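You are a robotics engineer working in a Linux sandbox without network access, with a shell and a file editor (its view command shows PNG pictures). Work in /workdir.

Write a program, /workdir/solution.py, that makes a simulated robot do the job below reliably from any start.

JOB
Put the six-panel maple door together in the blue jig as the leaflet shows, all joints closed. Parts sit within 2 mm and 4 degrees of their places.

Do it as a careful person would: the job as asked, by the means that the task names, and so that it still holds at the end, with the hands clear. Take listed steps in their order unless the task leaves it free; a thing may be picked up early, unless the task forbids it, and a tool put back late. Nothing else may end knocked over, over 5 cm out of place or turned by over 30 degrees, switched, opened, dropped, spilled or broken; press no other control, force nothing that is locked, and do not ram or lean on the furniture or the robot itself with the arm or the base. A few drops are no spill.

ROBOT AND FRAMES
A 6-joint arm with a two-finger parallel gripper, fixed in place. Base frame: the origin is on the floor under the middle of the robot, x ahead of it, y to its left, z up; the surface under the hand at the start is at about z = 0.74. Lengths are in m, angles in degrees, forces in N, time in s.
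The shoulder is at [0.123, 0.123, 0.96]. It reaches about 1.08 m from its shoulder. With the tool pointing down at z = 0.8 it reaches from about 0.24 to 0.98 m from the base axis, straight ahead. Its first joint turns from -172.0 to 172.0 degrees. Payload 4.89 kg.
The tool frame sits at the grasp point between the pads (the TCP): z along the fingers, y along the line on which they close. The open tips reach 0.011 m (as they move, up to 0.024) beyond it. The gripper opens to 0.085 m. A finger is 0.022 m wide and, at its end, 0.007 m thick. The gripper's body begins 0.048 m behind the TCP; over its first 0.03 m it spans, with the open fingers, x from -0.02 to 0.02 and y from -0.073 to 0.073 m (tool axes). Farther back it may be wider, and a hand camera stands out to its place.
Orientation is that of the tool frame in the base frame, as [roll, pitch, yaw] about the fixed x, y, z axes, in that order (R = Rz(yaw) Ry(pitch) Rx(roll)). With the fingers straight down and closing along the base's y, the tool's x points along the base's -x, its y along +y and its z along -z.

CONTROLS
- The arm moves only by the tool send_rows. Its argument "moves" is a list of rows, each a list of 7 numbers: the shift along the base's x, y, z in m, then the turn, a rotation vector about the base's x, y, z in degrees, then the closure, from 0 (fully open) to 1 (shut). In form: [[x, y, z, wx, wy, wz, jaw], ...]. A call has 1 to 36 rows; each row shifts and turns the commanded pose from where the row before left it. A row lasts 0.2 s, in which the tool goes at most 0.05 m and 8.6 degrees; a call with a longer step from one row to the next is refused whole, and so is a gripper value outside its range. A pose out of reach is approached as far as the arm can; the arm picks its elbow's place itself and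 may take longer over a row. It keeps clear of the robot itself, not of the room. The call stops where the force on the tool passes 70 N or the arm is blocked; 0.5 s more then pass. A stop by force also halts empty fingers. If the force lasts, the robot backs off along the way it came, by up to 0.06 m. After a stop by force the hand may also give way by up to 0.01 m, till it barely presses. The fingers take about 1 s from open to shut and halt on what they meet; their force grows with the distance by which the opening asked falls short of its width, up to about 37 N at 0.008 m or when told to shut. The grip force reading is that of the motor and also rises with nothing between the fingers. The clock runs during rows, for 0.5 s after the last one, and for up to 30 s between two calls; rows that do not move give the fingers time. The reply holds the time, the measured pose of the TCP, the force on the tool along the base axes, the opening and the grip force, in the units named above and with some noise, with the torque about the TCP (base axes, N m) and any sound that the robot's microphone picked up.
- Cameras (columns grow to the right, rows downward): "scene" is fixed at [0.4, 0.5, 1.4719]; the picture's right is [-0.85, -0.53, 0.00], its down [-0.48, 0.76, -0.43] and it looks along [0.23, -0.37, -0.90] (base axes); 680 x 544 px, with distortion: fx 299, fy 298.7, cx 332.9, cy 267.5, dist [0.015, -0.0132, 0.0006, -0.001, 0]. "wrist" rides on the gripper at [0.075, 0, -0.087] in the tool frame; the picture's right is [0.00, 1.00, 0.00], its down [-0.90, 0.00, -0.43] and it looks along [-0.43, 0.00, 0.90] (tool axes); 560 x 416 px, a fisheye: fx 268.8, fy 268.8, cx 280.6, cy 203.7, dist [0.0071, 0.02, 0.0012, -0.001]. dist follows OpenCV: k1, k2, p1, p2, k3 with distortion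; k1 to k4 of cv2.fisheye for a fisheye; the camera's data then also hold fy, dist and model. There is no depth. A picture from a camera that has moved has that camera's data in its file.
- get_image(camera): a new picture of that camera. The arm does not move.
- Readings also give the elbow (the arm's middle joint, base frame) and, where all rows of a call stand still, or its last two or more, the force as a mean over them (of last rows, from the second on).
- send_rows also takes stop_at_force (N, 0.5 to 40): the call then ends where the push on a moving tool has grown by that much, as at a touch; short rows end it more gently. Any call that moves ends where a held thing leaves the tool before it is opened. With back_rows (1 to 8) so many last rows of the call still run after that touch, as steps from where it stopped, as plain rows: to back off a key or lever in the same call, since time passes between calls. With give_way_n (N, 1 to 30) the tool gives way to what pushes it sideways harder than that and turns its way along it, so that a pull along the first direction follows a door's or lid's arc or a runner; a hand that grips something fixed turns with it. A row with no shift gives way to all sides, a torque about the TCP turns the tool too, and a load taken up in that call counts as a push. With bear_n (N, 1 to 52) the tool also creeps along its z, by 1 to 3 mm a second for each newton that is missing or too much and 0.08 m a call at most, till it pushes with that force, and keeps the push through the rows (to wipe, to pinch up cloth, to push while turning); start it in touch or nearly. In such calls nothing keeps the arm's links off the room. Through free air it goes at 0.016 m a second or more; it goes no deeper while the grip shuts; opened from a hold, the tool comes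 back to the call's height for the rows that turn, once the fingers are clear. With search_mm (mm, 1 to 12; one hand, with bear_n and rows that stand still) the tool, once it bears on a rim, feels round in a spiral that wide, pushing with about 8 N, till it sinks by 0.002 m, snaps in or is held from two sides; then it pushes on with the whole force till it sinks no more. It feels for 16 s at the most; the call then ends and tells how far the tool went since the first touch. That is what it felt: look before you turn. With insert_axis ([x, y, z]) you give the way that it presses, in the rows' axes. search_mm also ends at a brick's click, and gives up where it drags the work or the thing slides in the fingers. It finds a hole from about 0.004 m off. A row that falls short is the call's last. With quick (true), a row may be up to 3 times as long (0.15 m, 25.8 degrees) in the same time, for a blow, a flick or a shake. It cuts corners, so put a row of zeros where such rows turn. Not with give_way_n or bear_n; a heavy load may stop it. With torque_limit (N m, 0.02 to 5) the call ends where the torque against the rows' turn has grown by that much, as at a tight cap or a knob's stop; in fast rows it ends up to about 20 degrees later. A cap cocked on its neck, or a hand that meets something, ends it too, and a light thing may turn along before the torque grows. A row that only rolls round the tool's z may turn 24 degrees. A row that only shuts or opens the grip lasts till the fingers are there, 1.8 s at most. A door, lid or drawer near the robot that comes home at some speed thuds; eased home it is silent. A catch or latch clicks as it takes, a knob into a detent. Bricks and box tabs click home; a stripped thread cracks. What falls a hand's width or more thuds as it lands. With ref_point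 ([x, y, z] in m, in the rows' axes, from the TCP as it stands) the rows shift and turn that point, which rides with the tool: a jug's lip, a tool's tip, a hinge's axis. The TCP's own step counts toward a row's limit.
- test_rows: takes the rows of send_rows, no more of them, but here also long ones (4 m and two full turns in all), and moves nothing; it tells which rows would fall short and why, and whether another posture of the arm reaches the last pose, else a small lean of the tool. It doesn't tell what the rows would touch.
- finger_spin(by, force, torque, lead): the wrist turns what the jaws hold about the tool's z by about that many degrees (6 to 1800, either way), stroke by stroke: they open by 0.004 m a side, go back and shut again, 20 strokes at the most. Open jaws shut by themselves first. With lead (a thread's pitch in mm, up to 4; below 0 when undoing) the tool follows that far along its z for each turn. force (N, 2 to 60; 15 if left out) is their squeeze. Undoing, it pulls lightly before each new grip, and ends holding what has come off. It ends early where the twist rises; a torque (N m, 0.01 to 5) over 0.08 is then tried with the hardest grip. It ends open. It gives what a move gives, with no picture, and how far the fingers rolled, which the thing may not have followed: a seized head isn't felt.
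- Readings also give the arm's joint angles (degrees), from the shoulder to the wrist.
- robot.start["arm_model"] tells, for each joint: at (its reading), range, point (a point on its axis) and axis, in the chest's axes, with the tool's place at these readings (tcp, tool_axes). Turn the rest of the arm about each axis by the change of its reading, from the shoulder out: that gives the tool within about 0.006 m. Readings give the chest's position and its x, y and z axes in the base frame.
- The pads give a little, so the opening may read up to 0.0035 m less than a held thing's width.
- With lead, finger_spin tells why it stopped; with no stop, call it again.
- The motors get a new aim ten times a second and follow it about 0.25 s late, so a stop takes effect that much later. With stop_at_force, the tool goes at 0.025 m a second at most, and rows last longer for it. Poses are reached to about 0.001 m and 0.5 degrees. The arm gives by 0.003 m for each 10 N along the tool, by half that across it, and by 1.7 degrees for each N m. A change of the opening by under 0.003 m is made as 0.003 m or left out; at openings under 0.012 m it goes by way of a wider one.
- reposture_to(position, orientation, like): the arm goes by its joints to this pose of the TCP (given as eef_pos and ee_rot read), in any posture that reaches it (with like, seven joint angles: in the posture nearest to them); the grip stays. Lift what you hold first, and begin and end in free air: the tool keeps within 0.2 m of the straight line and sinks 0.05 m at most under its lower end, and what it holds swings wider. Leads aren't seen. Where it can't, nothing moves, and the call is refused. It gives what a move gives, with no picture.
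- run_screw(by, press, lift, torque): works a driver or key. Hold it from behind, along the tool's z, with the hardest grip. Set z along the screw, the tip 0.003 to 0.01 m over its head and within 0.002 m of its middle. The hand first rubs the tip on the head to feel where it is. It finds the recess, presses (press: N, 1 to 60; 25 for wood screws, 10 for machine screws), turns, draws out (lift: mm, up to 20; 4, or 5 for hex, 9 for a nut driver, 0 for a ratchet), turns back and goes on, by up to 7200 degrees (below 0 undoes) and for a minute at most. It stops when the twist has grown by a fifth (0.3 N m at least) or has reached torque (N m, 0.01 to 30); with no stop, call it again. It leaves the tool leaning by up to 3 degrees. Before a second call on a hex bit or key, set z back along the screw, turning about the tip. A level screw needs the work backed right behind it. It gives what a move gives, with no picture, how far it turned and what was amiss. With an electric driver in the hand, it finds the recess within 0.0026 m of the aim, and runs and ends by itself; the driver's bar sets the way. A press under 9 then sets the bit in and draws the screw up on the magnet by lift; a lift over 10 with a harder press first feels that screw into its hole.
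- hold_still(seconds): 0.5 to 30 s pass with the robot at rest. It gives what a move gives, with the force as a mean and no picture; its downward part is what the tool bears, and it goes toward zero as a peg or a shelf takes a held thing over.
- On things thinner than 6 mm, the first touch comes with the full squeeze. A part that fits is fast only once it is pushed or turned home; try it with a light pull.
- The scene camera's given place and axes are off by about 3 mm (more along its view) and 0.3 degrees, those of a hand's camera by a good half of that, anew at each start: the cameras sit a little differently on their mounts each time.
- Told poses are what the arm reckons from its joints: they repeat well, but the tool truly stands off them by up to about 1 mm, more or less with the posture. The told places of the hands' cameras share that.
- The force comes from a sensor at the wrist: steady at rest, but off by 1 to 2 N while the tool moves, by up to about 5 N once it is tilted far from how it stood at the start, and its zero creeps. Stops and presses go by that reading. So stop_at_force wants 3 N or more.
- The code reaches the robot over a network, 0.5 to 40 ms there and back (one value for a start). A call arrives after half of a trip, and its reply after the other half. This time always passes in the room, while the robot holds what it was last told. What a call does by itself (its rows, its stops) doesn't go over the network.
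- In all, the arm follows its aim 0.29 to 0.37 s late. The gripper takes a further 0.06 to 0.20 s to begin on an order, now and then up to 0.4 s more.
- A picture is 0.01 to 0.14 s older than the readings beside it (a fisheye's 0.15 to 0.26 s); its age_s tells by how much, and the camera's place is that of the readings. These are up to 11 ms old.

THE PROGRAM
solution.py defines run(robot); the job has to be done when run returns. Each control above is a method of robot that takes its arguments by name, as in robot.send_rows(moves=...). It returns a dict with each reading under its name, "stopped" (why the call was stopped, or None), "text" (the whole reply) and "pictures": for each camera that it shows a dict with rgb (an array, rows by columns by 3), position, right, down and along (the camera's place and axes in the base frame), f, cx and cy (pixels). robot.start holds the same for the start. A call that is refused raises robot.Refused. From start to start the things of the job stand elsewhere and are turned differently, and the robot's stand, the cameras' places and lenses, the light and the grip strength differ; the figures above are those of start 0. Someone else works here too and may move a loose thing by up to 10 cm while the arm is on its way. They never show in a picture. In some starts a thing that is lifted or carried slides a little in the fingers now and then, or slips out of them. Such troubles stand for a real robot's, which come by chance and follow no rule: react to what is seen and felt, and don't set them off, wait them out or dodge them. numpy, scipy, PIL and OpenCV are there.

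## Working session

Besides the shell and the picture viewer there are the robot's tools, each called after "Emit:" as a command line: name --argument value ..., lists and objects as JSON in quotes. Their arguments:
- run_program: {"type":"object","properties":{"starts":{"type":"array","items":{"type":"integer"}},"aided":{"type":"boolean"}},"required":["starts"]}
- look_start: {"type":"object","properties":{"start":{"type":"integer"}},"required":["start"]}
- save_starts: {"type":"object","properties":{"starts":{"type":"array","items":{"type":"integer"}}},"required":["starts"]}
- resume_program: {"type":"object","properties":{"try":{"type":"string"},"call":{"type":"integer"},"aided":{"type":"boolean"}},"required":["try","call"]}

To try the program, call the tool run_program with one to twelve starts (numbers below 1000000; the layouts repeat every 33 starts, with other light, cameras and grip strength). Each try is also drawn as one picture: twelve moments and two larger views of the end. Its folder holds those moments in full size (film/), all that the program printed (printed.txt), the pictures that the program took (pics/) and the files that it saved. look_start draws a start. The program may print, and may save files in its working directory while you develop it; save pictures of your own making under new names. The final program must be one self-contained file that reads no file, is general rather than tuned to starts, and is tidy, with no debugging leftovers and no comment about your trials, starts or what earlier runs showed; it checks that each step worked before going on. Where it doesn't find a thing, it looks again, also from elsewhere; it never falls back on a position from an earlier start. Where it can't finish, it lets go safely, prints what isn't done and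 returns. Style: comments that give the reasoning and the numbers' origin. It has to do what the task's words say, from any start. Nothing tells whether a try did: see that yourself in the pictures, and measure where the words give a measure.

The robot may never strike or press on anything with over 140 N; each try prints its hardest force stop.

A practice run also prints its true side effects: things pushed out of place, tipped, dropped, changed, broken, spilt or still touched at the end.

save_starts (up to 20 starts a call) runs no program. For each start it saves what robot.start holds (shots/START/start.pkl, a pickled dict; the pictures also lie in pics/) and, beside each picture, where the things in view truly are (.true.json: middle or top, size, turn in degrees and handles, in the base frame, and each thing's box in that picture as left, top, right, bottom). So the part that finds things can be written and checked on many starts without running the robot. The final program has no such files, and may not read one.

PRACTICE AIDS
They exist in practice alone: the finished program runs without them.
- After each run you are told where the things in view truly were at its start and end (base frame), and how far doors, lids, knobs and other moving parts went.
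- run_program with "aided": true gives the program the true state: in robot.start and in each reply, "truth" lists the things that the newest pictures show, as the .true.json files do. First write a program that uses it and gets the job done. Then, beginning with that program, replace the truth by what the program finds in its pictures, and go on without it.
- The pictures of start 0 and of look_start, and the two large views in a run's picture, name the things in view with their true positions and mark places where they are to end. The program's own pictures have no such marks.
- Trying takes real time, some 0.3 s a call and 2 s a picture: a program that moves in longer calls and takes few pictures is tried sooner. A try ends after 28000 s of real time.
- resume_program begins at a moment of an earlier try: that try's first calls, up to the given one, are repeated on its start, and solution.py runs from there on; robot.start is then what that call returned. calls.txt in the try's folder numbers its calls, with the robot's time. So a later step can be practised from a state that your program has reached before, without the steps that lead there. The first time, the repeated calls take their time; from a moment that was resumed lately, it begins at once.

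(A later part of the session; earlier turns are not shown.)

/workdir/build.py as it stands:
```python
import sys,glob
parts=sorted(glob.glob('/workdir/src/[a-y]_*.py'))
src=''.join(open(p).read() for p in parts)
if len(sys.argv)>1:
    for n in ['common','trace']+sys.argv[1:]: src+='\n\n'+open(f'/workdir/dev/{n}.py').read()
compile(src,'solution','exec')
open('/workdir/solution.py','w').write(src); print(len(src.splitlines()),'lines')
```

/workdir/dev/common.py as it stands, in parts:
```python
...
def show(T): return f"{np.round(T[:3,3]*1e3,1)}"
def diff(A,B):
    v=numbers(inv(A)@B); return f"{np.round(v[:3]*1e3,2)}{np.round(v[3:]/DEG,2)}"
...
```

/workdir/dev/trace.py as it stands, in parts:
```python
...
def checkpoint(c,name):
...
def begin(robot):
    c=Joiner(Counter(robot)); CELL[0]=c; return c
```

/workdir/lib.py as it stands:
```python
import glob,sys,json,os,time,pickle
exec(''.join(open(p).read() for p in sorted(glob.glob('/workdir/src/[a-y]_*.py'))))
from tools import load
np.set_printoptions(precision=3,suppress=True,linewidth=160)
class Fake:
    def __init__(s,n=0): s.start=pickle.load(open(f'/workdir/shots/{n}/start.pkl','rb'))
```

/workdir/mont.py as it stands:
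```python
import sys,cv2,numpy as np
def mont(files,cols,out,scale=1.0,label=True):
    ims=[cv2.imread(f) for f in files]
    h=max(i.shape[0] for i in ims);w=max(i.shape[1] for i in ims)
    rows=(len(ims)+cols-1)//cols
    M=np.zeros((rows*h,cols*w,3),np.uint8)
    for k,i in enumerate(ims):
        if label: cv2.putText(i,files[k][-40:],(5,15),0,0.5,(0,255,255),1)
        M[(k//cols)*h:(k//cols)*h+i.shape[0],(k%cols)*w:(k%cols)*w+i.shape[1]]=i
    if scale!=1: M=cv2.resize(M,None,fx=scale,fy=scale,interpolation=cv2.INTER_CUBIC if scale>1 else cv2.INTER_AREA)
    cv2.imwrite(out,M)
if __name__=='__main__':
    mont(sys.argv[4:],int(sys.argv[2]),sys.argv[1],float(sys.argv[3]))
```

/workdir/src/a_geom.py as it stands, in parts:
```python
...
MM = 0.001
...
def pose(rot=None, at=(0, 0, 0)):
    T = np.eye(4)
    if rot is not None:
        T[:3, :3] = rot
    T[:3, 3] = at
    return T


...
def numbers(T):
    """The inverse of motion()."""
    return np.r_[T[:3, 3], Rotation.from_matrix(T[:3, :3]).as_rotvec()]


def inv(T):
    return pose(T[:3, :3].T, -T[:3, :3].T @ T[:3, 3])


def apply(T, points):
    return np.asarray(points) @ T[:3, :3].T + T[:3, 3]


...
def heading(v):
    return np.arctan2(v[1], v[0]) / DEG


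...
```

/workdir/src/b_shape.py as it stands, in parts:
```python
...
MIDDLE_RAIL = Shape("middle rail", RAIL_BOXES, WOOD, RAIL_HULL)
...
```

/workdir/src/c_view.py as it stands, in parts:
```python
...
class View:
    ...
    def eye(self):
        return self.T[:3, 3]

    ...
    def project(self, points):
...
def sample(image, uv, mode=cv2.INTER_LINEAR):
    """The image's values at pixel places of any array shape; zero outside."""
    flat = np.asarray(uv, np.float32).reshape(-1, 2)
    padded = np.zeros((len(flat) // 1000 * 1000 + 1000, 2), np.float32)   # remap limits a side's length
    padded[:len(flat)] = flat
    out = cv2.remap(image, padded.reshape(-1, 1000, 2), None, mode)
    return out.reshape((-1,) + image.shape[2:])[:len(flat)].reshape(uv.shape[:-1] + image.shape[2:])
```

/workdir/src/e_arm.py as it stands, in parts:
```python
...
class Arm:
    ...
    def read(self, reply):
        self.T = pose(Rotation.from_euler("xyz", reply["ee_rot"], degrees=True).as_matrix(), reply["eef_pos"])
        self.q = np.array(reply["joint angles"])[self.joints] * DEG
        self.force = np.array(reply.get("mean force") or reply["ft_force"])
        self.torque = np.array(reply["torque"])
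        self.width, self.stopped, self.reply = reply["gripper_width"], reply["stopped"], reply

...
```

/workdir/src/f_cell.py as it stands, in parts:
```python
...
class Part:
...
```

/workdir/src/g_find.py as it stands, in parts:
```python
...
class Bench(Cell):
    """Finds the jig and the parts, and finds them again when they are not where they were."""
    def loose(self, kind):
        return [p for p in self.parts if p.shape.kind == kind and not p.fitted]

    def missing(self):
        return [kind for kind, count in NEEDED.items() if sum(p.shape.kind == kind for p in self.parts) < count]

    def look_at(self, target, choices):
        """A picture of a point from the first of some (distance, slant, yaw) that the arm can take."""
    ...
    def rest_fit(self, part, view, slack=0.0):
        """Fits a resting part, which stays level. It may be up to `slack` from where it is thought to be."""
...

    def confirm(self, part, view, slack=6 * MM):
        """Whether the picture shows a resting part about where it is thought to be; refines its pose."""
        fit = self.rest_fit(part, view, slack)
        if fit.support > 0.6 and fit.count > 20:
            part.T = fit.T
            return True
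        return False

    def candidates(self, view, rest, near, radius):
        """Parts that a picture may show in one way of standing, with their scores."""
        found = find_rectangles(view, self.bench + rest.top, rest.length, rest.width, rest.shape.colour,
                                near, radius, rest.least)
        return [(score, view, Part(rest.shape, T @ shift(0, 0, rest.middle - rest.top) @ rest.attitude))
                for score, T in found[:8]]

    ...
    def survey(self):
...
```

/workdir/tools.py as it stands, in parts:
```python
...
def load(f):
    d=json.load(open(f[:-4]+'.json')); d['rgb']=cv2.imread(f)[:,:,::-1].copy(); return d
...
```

```bash
cd /workdir && cut -c1-190 runs/016_start0/printed.txt | head -75; ls runs/016_start0/pics/*.png | xargs -n1 basename | tr '\n' ' '
```

```text
   [2] fit rest_fit<confirm<find_jig<surv jig [ 3.35 -0.76 -1.72][ 0.02 -0.    0.64] sup 0.99 n 535 sig [0.1 0.1 0.2][0. 0. 0.]
missing [] mount [ 0.56  1.18 -1.78][-0.03  0.2   0.06] [739.6 150.1 740.2]
CHECKPOINT c0 call 25 clock 49.7
== lower stile
   [28] fit rest_fit<confirm<pick<put_in stile [ 0.15 -0.25 -0.02][-0.    0.   -0.03] sup 0.97 n 499 sig [0.2 0.1 0.2][0. 0. 0.]
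   [29] pick<put_in err [ 0.1  0.3 -0.5] F [-0.  -0.4  0.5] Tq [ 0.04 -0.04 -0.01] w 36.9  
   [32] fit rest_fit<confirm<pick<put_in stile [ 0.23 -0.24  0.16][-0.   -0.   -0.03] sup 1.00 n 280 sig [0.2 0.  0.3][0. 0. 0.]
   [33] pick<put_in err [-0.7 -0.3  0.3] F [-0.2 -0.1 -0.1] Tq [-0.04 -0.06  0.  ] w 36.9  
   [34] fit rest_fit<confirm<pick<put_in stile [-0.26 -0.42  0.07][-0.   -0.01  0.  ] sup 0.92 n 225 sig [0.1 0.  0.2][0. 0. 0.]
   [35] aim_with<pick<put_in err [ 0.1 -0.9  0.4] F [-0.5  0.1  0.4] Tq [-0.05 -0.07  0.  ] w 36.9  
   [36] aim_with<pick<put_in err [-0.2 -0.6  0.4] F [-0.3  0.1  0.4] Tq [-0.04 -0.07  0.  ] w 36.9  
   [37] pick<put_in err [-0.2 -1.  -0.3] F [-0.   0.2  0.4] Tq [-0.04 -0.02  0.01] w 36.9  
   [38] pick<put_in err [-0.2 -1.  -0.3] F [-0.1  0.2  0.5] Tq [ 0.01 -0.03 -0.02] w 19.2  
   [39] carry<pick<put_in err [-0.2 -0.7  0.4] part [40.4 89.9 83.2] F [-0.3 -0.  -3.3] Tq [-0.02 -0.03 -0.02] w 19.2  
   [41] insert<put_in err [-0.3 -0.5 -0.5] part [-0.3 -0.4 67.5] F [ 0.3 -0.2 -2.6] Tq [0.01 0.09 0.01] w 19.2  
   [42] fit check_hold<insert<put_in stile [-0.22 -0.14  0.01][ 0.12 -0.04 -0.23] sup 0.78 n 137 sig [0.1 0.1 0.2][0.4 0.1 0. ]
   [43] aim_with<insert<put_in err [-0.5 -0.6 -0.3] part [-0.6 -0.4 64.7] F [ 0.3  0.1 -2.2] Tq [-0.03  0.07  0.01] w 19.2  
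   [44] aim_with<insert<put_in err [-0.2 -0.5  0.1] part [ 0.2 -0.1 65.1] F [ 0.3  0.3 -2.3] Tq [-0.05  0.03  0.01] w 19.2  
   [45] lower<insert<put_in err [-0.8 -0.7 15.3] part [-0.2 -0.4 46.3] F [ 0.1 -0.5 -1.1] Tq [0.   0.19 0.05] w 18.8 stopped in row 9: the force on the tool changed by as much as was asked; 
   [46] insert<put_in err [0.7 0.3 0. ] part [ 0.4  0.4 68. ] F [-0.1  0.2 -2.7] Tq [-0.01 -0.04 -0.01] w 19.2  
   [47] fit check_hold<insert<put_in stile [-0.12  0.03 -0.07][-0.   -2.48  0.07] sup 0.78 n 140 sig [0.1 0.1 0.2][0.4 0.1 0. ]
   [48] aim_with<insert<put_in err [0.2 0.1 0.4] part [ 0.1  0.  65.4] F [-0.3 -0.  -2.8] Tq [-0.01 -0.04  0.01] w 18.8  
   [49] lower<insert<put_in err [ 0.5 -0.3  3.6] part [ 0.3 -0.3 34.4] F [-0.3 -0.7 -2. ] Tq [ 0.02 -0.1  -0.1 ] w 19.2 stopped in row 14: the force on the tool changed by as much as was ask
   [50] let_go<insert<put_in err [0. 0. 0.] part [ 0.3 -0.3 34.4] F [ 0.1 -0.5 -0.4] Tq [ 0.06  0.08 -0.  ] w 33.2  
   [51] let_go<insert<put_in err [-0.2 -0.2  0. ] F [-0.1 -0.3 -1. ] Tq [ 0.04 -0.03 -0.01] w 33.2  
   [53] fit inspect<put_in<_run_code stile [ 0.3   0.38 -0.31][ 0.08 -0.06  0.21] sup 1.00 n 487 sig [0.7 0.2 0.1][0.2 0.1 0.1]
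CHECKPOINT c1 call 53 clock 100.4
== right end rail
   [55] fit rest_fit<confirm<identify<put_ middle rail [ 0.52 -0.33 -0.64][0.   0.64 0.01] sup 0.71 n 62 sig [0.8 0.3 0.3][0.  0.4 0. ]
   [55] fit rest_fit<confirm<identify<put_ middle rail [-1.14 -0.03  0.01][0.   0.18 0.  ] sup 1.00 n 46 sig [1.4 0.5 5. ][0. 1. 0.]
   [55] fit rest_fit<confirm<identify<put_ middle rail [-4.57 -0.4  -0.29][ 0.   -0.02 -0.  ] sup 0.67 n 127 sig [0.4 0.2 0.1][0.  0.2 0. ]
   [55] fit rest_fit<confirm<identify<put_ middle rail [ 0.21 -0.33 -0.21][ 0. -0.  0.] sup 0.73 n 135 sig [0.2 0.2 0.1][0.  0.1 0. ]
   [57] fit rest_fit<confirm<identify<put_ middle rail [-1.15 -0.49  0.58][-0.    0.23  0.02] sup 0.97 n 172 sig [0.1 0.1 0.1][0. 0. 0.]
   [57] fit rest_fit<confirm<identify<put_ middle rail [ 0.31 -0.51 -0.17][ 0.   -0.21  0.01] sup 0.71 n 133 sig [0.2 0.2 0.1][0.  0.1 0. ]
   [57] fit rest_fit<confirm<identify<put_ middle rail [0. 0. 0.][0. 0. 0.] sup 0.00 n 0 sig [5.  0.5 5. ][0. 3. 0.]
   [57] fit rest_fit<confirm<identify<put_ end rail [0. 0. 0.][0. 0. 0.] sup 0.00 n 0 sig [5.  0.5 5. ][0. 3. 0.]
   [59] fit rest_fit<confirm<identify<put_ end rail [-3.18 -0.81 -0.23][-0.01  0.03  0.01] sup 0.73 n 143 sig [0.3 0.2 0.1][0.  0.1 0. ]
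   [59] fit rest_fit<confirm<identify<put_ end rail [ 2.71 -0.32  0.28][-0.    0.03  0.01] sup 0.67 n 104 sig [0.7 0.3 0.3][0.  0.2 0. ]
   [59] fit rest_fit<confirm<identify<put_ middle rail [-2.32 -0.82  0.24][0.   0.06 0.03] sup 0.74 n 141 sig [0.2 0.1 0.1][0.  0.1 0. ]
   [59] fit rest_fit<confirm<identify<put_ end rail [-0.48 -0.42  0.17][-0.   -0.01 -0.  ] sup 1.00 n 66 sig [0.1 0.2 0.1][0.  0.1 0. ]
   [62] fit rest_fit<confirm<identify<put_ end rail [ 0.45 -0.7   0.04][-0.   -0.06 -0.  ] sup 1.00 n 105 sig [0.1 0.1 0.1][0. 0. 0.]
   [62] fit rest_fit<confirm<identify<put_ end rail [0. 0. 0.][0. 0. 0.] sup 0.00 n 0 sig [5.  0.5 5. ][0. 3. 0.]
   [62] fit rest_fit<confirm<identify<put_ middle rail [-0.64 -0.86  0.01][ 0.   -0.1  -0.02] sup 0.74 n 138 sig [0.1 0.1 0.1][0.  0.1 0. ]
   [62] fit rest_fit<confirm<identify<put_ end rail [-0.11 -0.29  0.24][ 0.   -0.21 -0.01] sup 1.00 n 73 sig [0.5 0.4 0.3][0.  0.2 0. ]
   [63] pick<put_in err [ 0.3 -0.2  0. ] F [-0.1 -0.7 -0.3] Tq [ 0.13 -0.   -0.03] w 63.3  
   [65] fit rest_fit<confirm<pick<put_in end rail [ 0.38 -0.66 -0.09][-0.    0.19 -0.  ] sup 1.00 n 101 sig [0.  0.3 0.2][0.  0.1 0. ]
   [66] pick<put_in err [ 0.4 -0.   0.1] F [-0.7  0.3 -0.2] Tq [ 0.04 -0.21  0.02] w 63.3  
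   [67] fit rest_fit<confirm<pick<put_in end rail [-0.04 -0.95 -0.03][-0.01 -0.03 -0.  ] sup 1.00 n 97 sig [0.  0.2 0.2][0. 0. 0.]
   [68] aim_with<pick<put_in err [0.4 0.  0.2] F [-0.9  0.6  0.4] Tq [ 0.03 -0.15  0.02] w 63.3  
   [69] pick<put_in err [ 0.3  0.1 -0.2] F [-0.8  0.4 -0.1] Tq [ 0.04 -0.11  0.  ] w 63.3  
   [70] pick<put_in err [ 0.3  0.1 -0.1] F [-0.7  0.5  0.2] Tq [ 0.04 -0.05 -0.01] w 44.8  
   [71] carry<pick<put_in err [ 0.4  0.2 -0.1] part [410.4 232.1  69.4] F [-0.4  0.6 -0.7] Tq [ 0.03 -0.13  0.01] w 44.8  
   [73] insert<put_in err [0.8 0.2 0.1] part [-216.8    0.3  169.2] F [-0.6 -0.2 -0.2] Tq [ 0.16 -0.1   0.05] w 44.8  
   [74] fit check_hold<insert<put_in end rail [ 0.08 -0.33  0.02][ 0.27  0.05 -0.  ] sup 0.71 n 55 sig [0.1 0.3 0.3][0.3 0.1 0.4]
   [74] fit target<insert<put_in stile [ 0.65  1.01 -0.08][-0.05  0.05  0.07] sup 1.00 n 248 sig [0.1 0.2 0.2][0.2 0.1 0.1]
   [75] aim_with<insert<put_in err [ 0.8 -0.4 -0.3] part [-216.     0.4  165.8] F [-0.7  0.2 -0.3] Tq [ 0.09 -0.13  0.07] w 44.8  
   [76] aim_with<insert<put_in err [1.3 0.  0.6] part [-216.4    1.   166.7] F [-0.4 -0.1 -0.3] Tq [ 0.12 -0.08  0.02] w 44.8  
   [77] aim_with<insert<put_in err [ 1.  -0.3  0.5] part [-217.3    0.4  166.6] F [-0.6  0.  -0.5] Tq [ 0.08 -0.14  0.07] w 44.8  
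   [78] lower<insert<put_in err [ 0.8 -0.7  4.4] part [-217.5   -0.   137.5] F [0.6 1.4 6.9] Tq [ 0.12 -0.1   0.1 ] w 44.8 stopped in row 15: the force on the tool changed by as much as was 
   [79] let_go<insert<put_in err [0. 0. 0.] part [-217.5   -0.   137.5] F [-0.5  0.1  0.8] Tq [ 0.1  -0.12  0.09] w 58.4  
   [80] let_go<insert<put_in err [ 0.3  0.3 -0.8] F [-0.8 -0.4 -0.3] Tq [ 0.09 -0.16  0.09] w 58.4  
   [82] fit inspect<put_in<_run_code end rail [-0.19 -0.07 -0.96][ 0.01 -0.01  0.01] sup 0.73 n 43 sig [0.5 0.4 0.3][0.2 0.3 0.2]
[('end rail', array([4.33, 0.89, 0.  , 1.  ])), ('end rail', array([5.41, 0.95, 0.  , 1.  ])), ('middle rail', array([5.42, 0.72, 3.9 , 0.48])), ('end rail', array([5.41, 1.05, 0.  , 1.  ]))
CHECKPOINT c2 call 82 clock 160.2
== middle rail
   [83] pick<put_in err [ 0.4  0.5 -0.1] F [-0.9 -0.1 -0.2] Tq [ 0.04 -0.13  0.06] w 63.6  
   [85] fit rest_fit<confirm<pick<put_in middle rail [-0.7  -0.63 -0.14][0.   0.08 0.  ] sup 1.00 n 99 sig [0.  0.3 0.2][0.  0.1 0. ]
   [86] pick<put_in err [ 0.3 -0.  -0.5] F [-0.1 -1.5 -0.2] Tq [ 0.14 -0.01  0.15] w 63.6  
   [87] fit rest_fit<confirm<pick<put_in middle rail [ 0.27 -0.76  0.06][ 0.   -0.01 -0.  ] sup 1.00 n 97 sig [0.  0.2 0.2][0.  0.1 0. ]
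   [88] aim_with<pick<put_in err [ 0.2 -0.3 -0.4] F [-0.1 -1.3 -0.1] Tq [ 0.17 -0.04  0.18] w 63.6  
   [89] pick<put_in err [ 0.5 -0.2  0.1] F [-0.2 -1.6  0. ] Tq [ 0.2  -0.01  0.22] w 63.6  
   [90] pick<put_in err [ 0.4 -0.2 -0.4] F [-0.3 -1.7  0.5] Tq [0.16 0.12 0.24] w 44.8  
   [91] carry<pick<put_in err [ 0.2 -0.1 -0.6] part [446.1 113.4  69.4] F [-0.3 -1.6 -1.5] Tq [ 0.18 -0.07  0.19] w 44.8  
   [93] insert<put_in err [-0.   0.4 -1.2] part [-71.8   1.3 167.9] F [-0.9  0.1  0.1] Tq [ 0.17 -0.15  0.1 ] w 44.8  
   [94] fit check_hold<insert<put_in middle rail [-0.13 -0.42  0.08][-0.33  0.02  0.07] sup 0.92 n 64 sig [0.1 0.3 0.3][0.2 0.1 0.3]
000_scene.png 000_wrist.png 002_wrist.png 005_wrist.png 007_wrist.png 010_wrist.png 012_wrist.png 016_wrist.png 019_wrist.png 021_wrist.png 024_wrist.png 026_wrist.png 029_wrist.png 031_wrist.png 035_wrist.png 040_wrist.png 042_wrist.png 052_wrist.png 059_wrist.png 067_wrist.png 069_wrist.png 072_wrist.png 074_wrist.png 078_wrist.png 082_wrist.png 084_wrist.png 093_wrist.png 102_wrist.png 106_wrist.png 108_wrist.png 116_wrist.png 125_wrist.png 
```

```bash
cd /workdir && python3 mont.py view/m.png 2 1.4 runs/016_start0/pics/0{69,72,74,78}_wrist.png
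```

```text
(no output)
```

View /workdir/view/m.png

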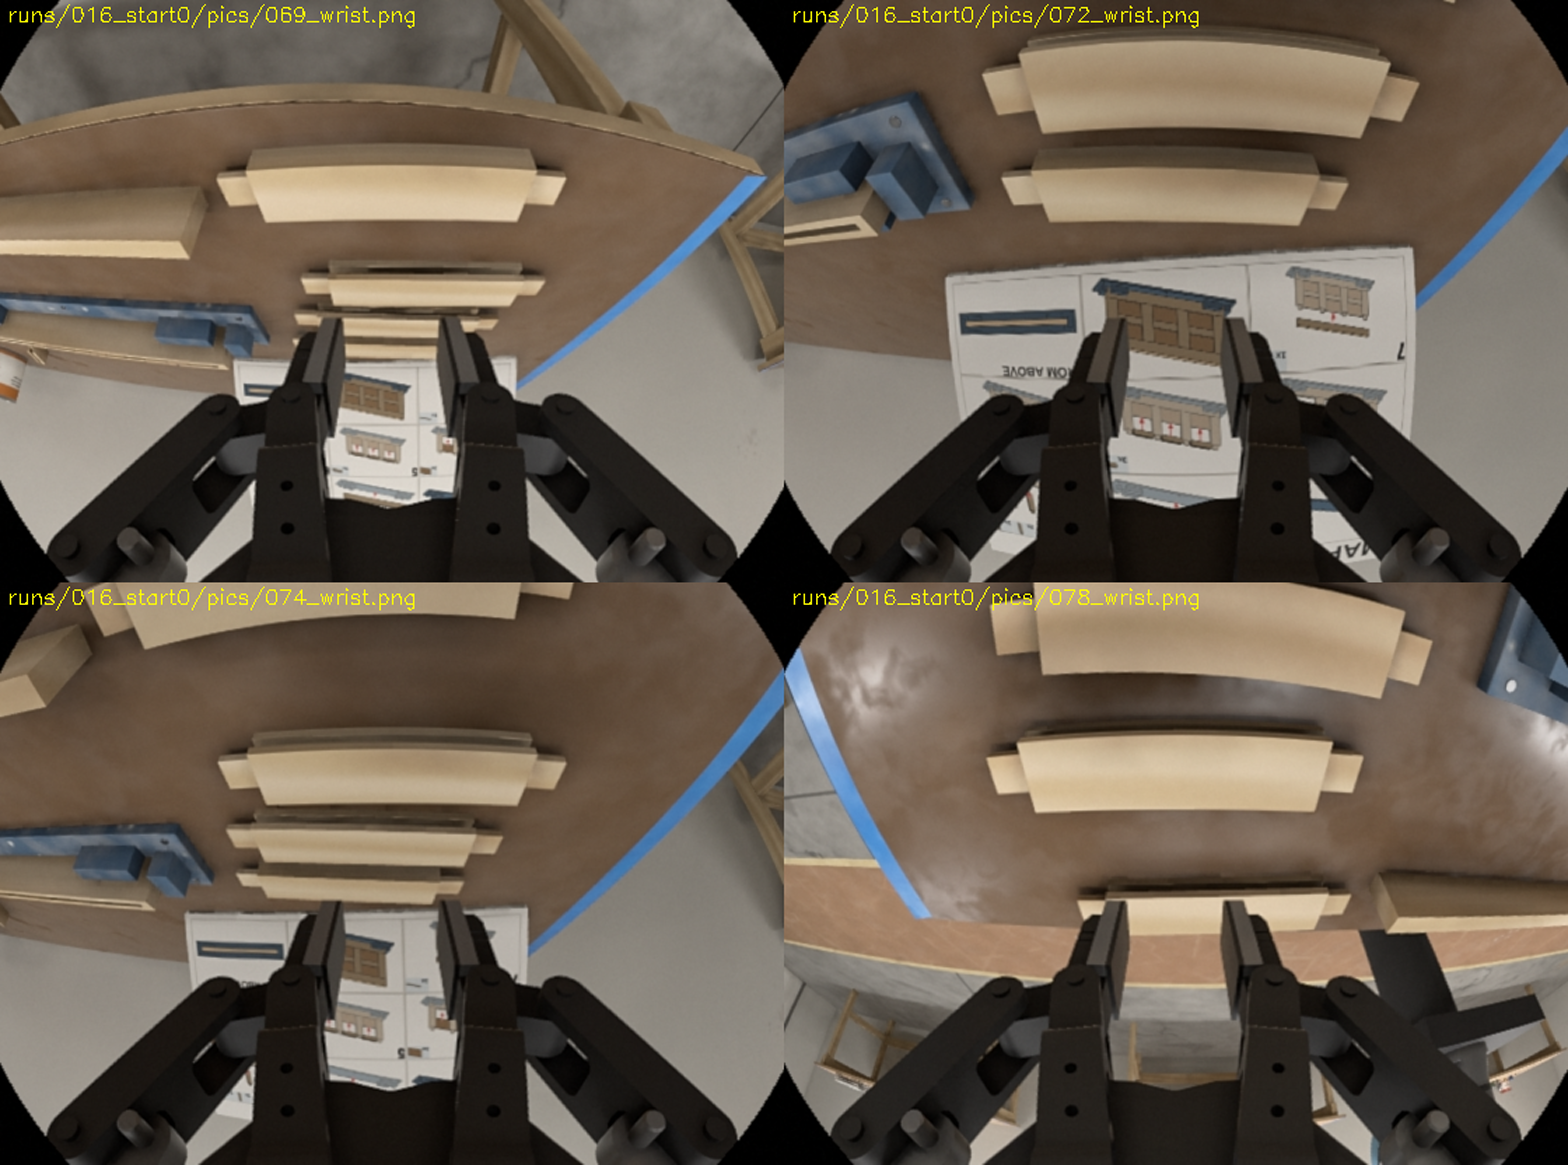

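```bash
cd /workdir && python3 - <<'EOF'
s=open('src/g_find.py').read()
old=s[s.index("    def confirm(self"):s.index("    def candidates(self")]
new='''    def confirm(self, part, view, slack=6 * MM):
        """Whether the picture shows a resting part about where it is thought to be; refines its pose."""
        fit = self.rest_fit(part, view)
        if fit.support < 0.85 and slack:
            fit = max(fit, self.rest_fit(part, view, slack), key=lambda f: f.support * f.count)
        if fit.support > 0.6 and fit.count > 20:
            part.T = fit.T
            return True
        return False

'''
s=s.replace(old,new)
open('src/g_find.py','w').write(s)
EOF
cat > dev/e6.py <<'EOF'
def run(robot):
    VERB[0]=0
    c=begin(robot); c.survey(); print('missing',c.missing(),'mount',diff(np.eye(4),c.mount),show(c.jig.T))
    checkpoint(c,'c0'); out=[]
    R=sorted(c.loose('rail'),key=lambda p:p.T[0,3])
    for i,side,ch in ((0,1,(0.22,45)),(1,1,(0.22,45)),(2,1,(0.2,55)),(3,1,(0.22,45)),(3,1,(0.2,60)),(0,-1,(0.2,35))):
        p=R[i]; n=p.T[:3,0]*np.sign(p.T[:3,0]@(c.arm.points[0]-p.T[:3,3]))*side
        v=c.look_at(p.T[:3,3],[(*ch,heading(n)+s) for s in (0,25,-25)])
        if v: out.append((i,side,ch,{k:v.__dict__[k] for k in v.__dict__}))
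    pickle.dump((out,[p.T for p in R]),open('faces.pkl','wb')); print(len(out))
EOF
python3 build.py e6
```

```text
1396 lines
```

Emit:
run_program --starts '[8,13,9,17,19,41]' --aided true

```text
start 8: the program ran to its end; ended at 78 s after 40 calls; force stops 0; side effects: none; picture: runs/017_start8/film.png
truly, at the start (base frame, m): 
truly, at the end (base frame, m): 
missing [] mount [-1.69 -0.4   1.4 ][-0.07  0.07 -0.04] [689.9 250.4 740.5]
CHECKPOINT c0 call 25 clock 50.8
6

start 13: the program ran to its end; ended at 77 s after 41 calls; force stops 0; side effects: none; picture: runs/017_start13/film.png
truly, at the start (base frame, m): 
truly, at the end (base frame, m): 
missing [] mount [-0.08 -0.17 -0.37][-0.07  0.05 -0.2 ] [690.1 250.5 740.7]
CHECKPOINT c0 call 27 clock 51.2
6

start 9: the program ran to its end; ended at 76 s after 39 calls; force stops 0; side effects: none; picture: runs/017_start9/film.png
truly, at the start (base frame, m): 
truly, at the end (base frame, m): 
missing [] mount [ 1.02  0.25 -1.49][-0.02  0.14  0.08] [689.2 200.6 740.3]
CHECKPOINT c0 call 24 clock 47.8
6

start 17: the program ran to its end; ended at 82 s after 41 calls; force stops 0; side effects: none; picture: runs/017_start17/film.png
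truly, at the start (base frame, m): 
truly, at the end (base frame, m): 
missing [] mount [0.71 1.5  1.09][0.04 0.06 0.07] [740.1 149.4 739.6]
CHECKPOINT c0 call 27 clock 53.5
6

start 19: the program ran to its end; ended at 82 s after 43 calls; force stops 0; side effects: none; picture: runs/017_start19/film.png
truly, at the start (base frame, m): 
truly, at the end (base frame, m): 
missing ['panel'] mount [-0.42  2.29  0.27][ 0.02  0.09 -0.  ] [840.1 100.4 740.1]
CHECKPOINT c0 call 27 clock 50.8
6

start 41: the program ran to its end; ended at 75 s after 38 calls; force stops 0; side effects: none; picture: runs/017_start41/film.png
truly, at the start (base frame, m): 
truly, at the end (base frame, m): 
missing [] mount [ 0.66  0.56 -0.58][ 0.13  0.24 -0.07] [690.3 250.1 740.1]
CHECKPOINT c0 call 24 clock 49.0
6
```

```bash
cd /workdir && cat > t_face.py <<'EOF'
from lib import *
exec(open('dev/common.py').read())
tiles=[]
for d in sorted(glob.glob('runs/017_*')):
    out,Ts=pickle.load(open(d+'/faces.pkl','rb')); row=[]
    c=Bench(Fake()); c.parts=[Part(MIDDLE_RAIL,T) for T in Ts]
    for i,side,ch,vd in out:
        v=object.__new__(View); v.__dict__.update(vd); p=c.parts[i]; T0=p.T
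        f=c.rest_fit(p,v); p.T=f.T
        face=X*np.sign(p.T[:3,0]@(v.eye-p.T[:3,3]))
        up=np.sign(p.T[2,1])
        ys=np.arange(14,-14.1,-1.0)*up
        line=face*p.shape.half+np.linspace(-0.65,0.65,21)[:,None]*p.shape.half*Z
        pts=apply(p.T,line[:,None]+ys[:,None]*MM*Y); uv=v.project(pts)
        prof=np.median(sample(v.smooth,uv).mean(-1),0)
        print(d[-7:],i,side,ch,round(f.support,2),np.round(numbers(inv(T0)@f.T)[0]*1e3,1),' '.join(f'{x:3.0f}' for x in prof[5:25]))
        g=face*p.shape.half+np.arange(-110,110,1)[None,:,None]*MM*Z+np.arange(18,-18,-0.4)[:,None,None]*MM*Y*up
        row.append(np.clip(sample(v.rgb,v.project(apply(p.T,g)))*1.5,0,255))
    tiles.append(np.hstack(row))
cv2.imwrite('view/m.png',np.vstack(tiles)[:,:,::-1])
EOF
python3 t_face.py
```

```text
start13 0 1 (0.22, 45) 0.76 -0.5 152 128 111 106 107 107 107 107 108 108 107 107 105 104 104 104 104 102  96  83
start13 1 1 (0.22, 45) 0.8 -0.6 160 135 113 108 108 107  99  85  76  74  77  79  84  88  87  84  82  81  78  70
start13 2 1 (0.2, 55) 0.74 -0.3 151 100  79  79  79  76  64  50  49  48  46  49  54  66  67  59  55  54  50  43
start13 3 1 (0.22, 45) 0.82 -0.6 127 103  87  79  78  76  74  71  68  67  65  61  57  51  46  43  42  41  39  34
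start13 3 1 (0.2, 60) 0.66 0.7 141  98  76  69  65  61  59  59  59  58  58  65  93 135 146 150 150 151 152 153
start13 0 -1 (0.2, 35) 0.75 0.8 142 112  89  76  74  68  55  41  29  24  23  26  31  37  44  48  48  47  45  43
start17 0 1 (0.22, 45) 0.72 -0.3 172 136 121 119 120 122 123 122 122 121 121 121 120 121 121 120 120 119 109  95
start17 1 1 (0.22, 45) 0.89 -0.5 161 128 116 117 116 108  96  88  87  86  88  91  95  96  93  92  92  91  83  71
start17 2 1 (0.2, 55) 0.74 -0.8 147 111 106 106 103  93  67  57  58  56  62  70  80  86  75  71  70  70  64  57
start17 3 1 (0.22, 45) 0.72 -0.4 148 119 101  97  94  91  88  85  83  83  82  79  76  74  71  71  70  69  65  55
start17 3 1 (0.2, 60) 0.65 0.1 148  97  89  88  85  82  82  82  82  82  83  92 129 176 198 199 199 199 199 197
start17 0 -1 (0.2, 35) 0.74 0.6 164 118  98  95  95  91  72  49  34  30  30  32  40  52  61  64  64  64  63  61
start19 0 1 (0.22, 45) 0.78 -0.4 161 130 117 116 117 116 115 117 118 117 115 114 112 110 109 109 108 106  98  85
start19 1 1 (0.22, 45) 0.82 -0.8 162 131 115 113 114 109  97  85  81  81  81  84  92  99 108 106 104 102  95  80
start19 2 1 (0.2, 55) 0.79 -0.7 152 112  97  97  96  92  74  55  52  52  51  53  63  78  80  76  75  75  71  61
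start19 3 1 (0.22, 45) 0.71 -0.8 123  98  89  87  87  87  87  85  83  84  85  84  84  84  85  85  85  84  75  60
start19 3 1 (0.2, 60) 0.61 -0.2 139 101  94  93  91  92  91  90  89  89  91  91  90  90  88  88  87  86  81  67
start19 0 -1 (0.2, 35) 0.72 0.0 148 111  89  83  85  83  68  47  31  24  23  26  34  46  54  59  59  57  56  54
start41 0 1 (0.22, 45) 0.75 -0.2 151 124 109 104 106 106 107 106 106 105 104 102 101 100  99  99  99  95  88  79
start41 1 1 (0.22, 45) 0.78 -0.9 161 136 118 114 111 105  96  86  81  81  82  83  88  91  92  89  88  85  80  73
start41 2 1 (0.2, 55) 0.93 -0.7 167 125 112 112 112 101  78  59  53  57  68  80  89  87  81  75  75  73  73  67
start41 3 1 (0.22, 45) 0.72 -0.7 124 107  95  91  89  89  87  84  82  80  78  77  76  75  75  74  74  70  63  55
start41 3 1 (0.2, 60) 0.64 0.1 138 105  95  93  88  83  81  79  75  77  77  76  77  77  78  78  78  77  72  66
start41 0 -1 (0.2, 35) 0.73 0.0 168 129  99  86  84  78  66  50  37  31  29  32  38  46  51  54  55  54  54  56
_start8 0 1 (0.22, 45) 0.77 -0.2 157 134 119 114 114 114 113 114 114 113 112 111 109 107 106 106 106 102  93  84
_start8 1 1 (0.22, 45) 0.74 -0.3 152 130 114 109 107 102  90  80  75  75  77  82  88  92  90  89  88  87  83  75
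_start8 2 1 (0.2, 55) 0.72 -1.0 181 142 119 116 115 106  88  70  62  59  60  67  79  89  93  89  87  85  79  73
_start8 3 1 (0.22, 45) 0.73 -0.2 121 105  95  91  89  88  85  82  80  78  76  76  76  77  78  78  78  74  67  57
_start8 3 1 (0.2, 60) 0.64 -0.6 159 121 105 100  95  90  88  86  87  86  86  85  85  85  85  84  86  87  87  79
_start8 0 -1 (0.2, 35) 0.72 0.5 155 126 101  85  78  73  64  51  38  28  25  26  32  38  44  50  53  53  52  52
_start9 0 1 (0.22, 45) 0.82 -0.1 182 160 143 135 135 135 135 134 134 134 134 133 132 129 127 125 123 119 111 100
_start9 1 1 (0.22, 45) 0.74 -0.8 154 129 114 111 111 105  96  86  81  80  82  86  91  93  93  91  91  89  83  73
_start9 2 1 (0.2, 55) 0.91 -0.8 161 113  96  95  94  86  70  59  57  56  57  61  66  64  60  62  87 130 158 162
_start9 3 1 (0.22, 45) 0.72 -0.7 152 133 119 112 111 111 110 108 107 106 106 106 106 106 105 104 103 100  91  81
_start9 3 1 (0.2, 60) 0.64 -0.2 170 130 114 115 116 116 115 115 116 116 117 115 113 111 110 107 105 102  96  86
_start9 0 -1 (0.2, 35) 0.71 0.1 160 123  98  87  84  76  62  46  33  27  26  31  38  47  54  59  59  60  58  55[ WARN:0@0.697] global loadsave.cpp:1063 imwrite_ Unsupported depth image for selected encoder is fallbacked to CV_8U.
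```

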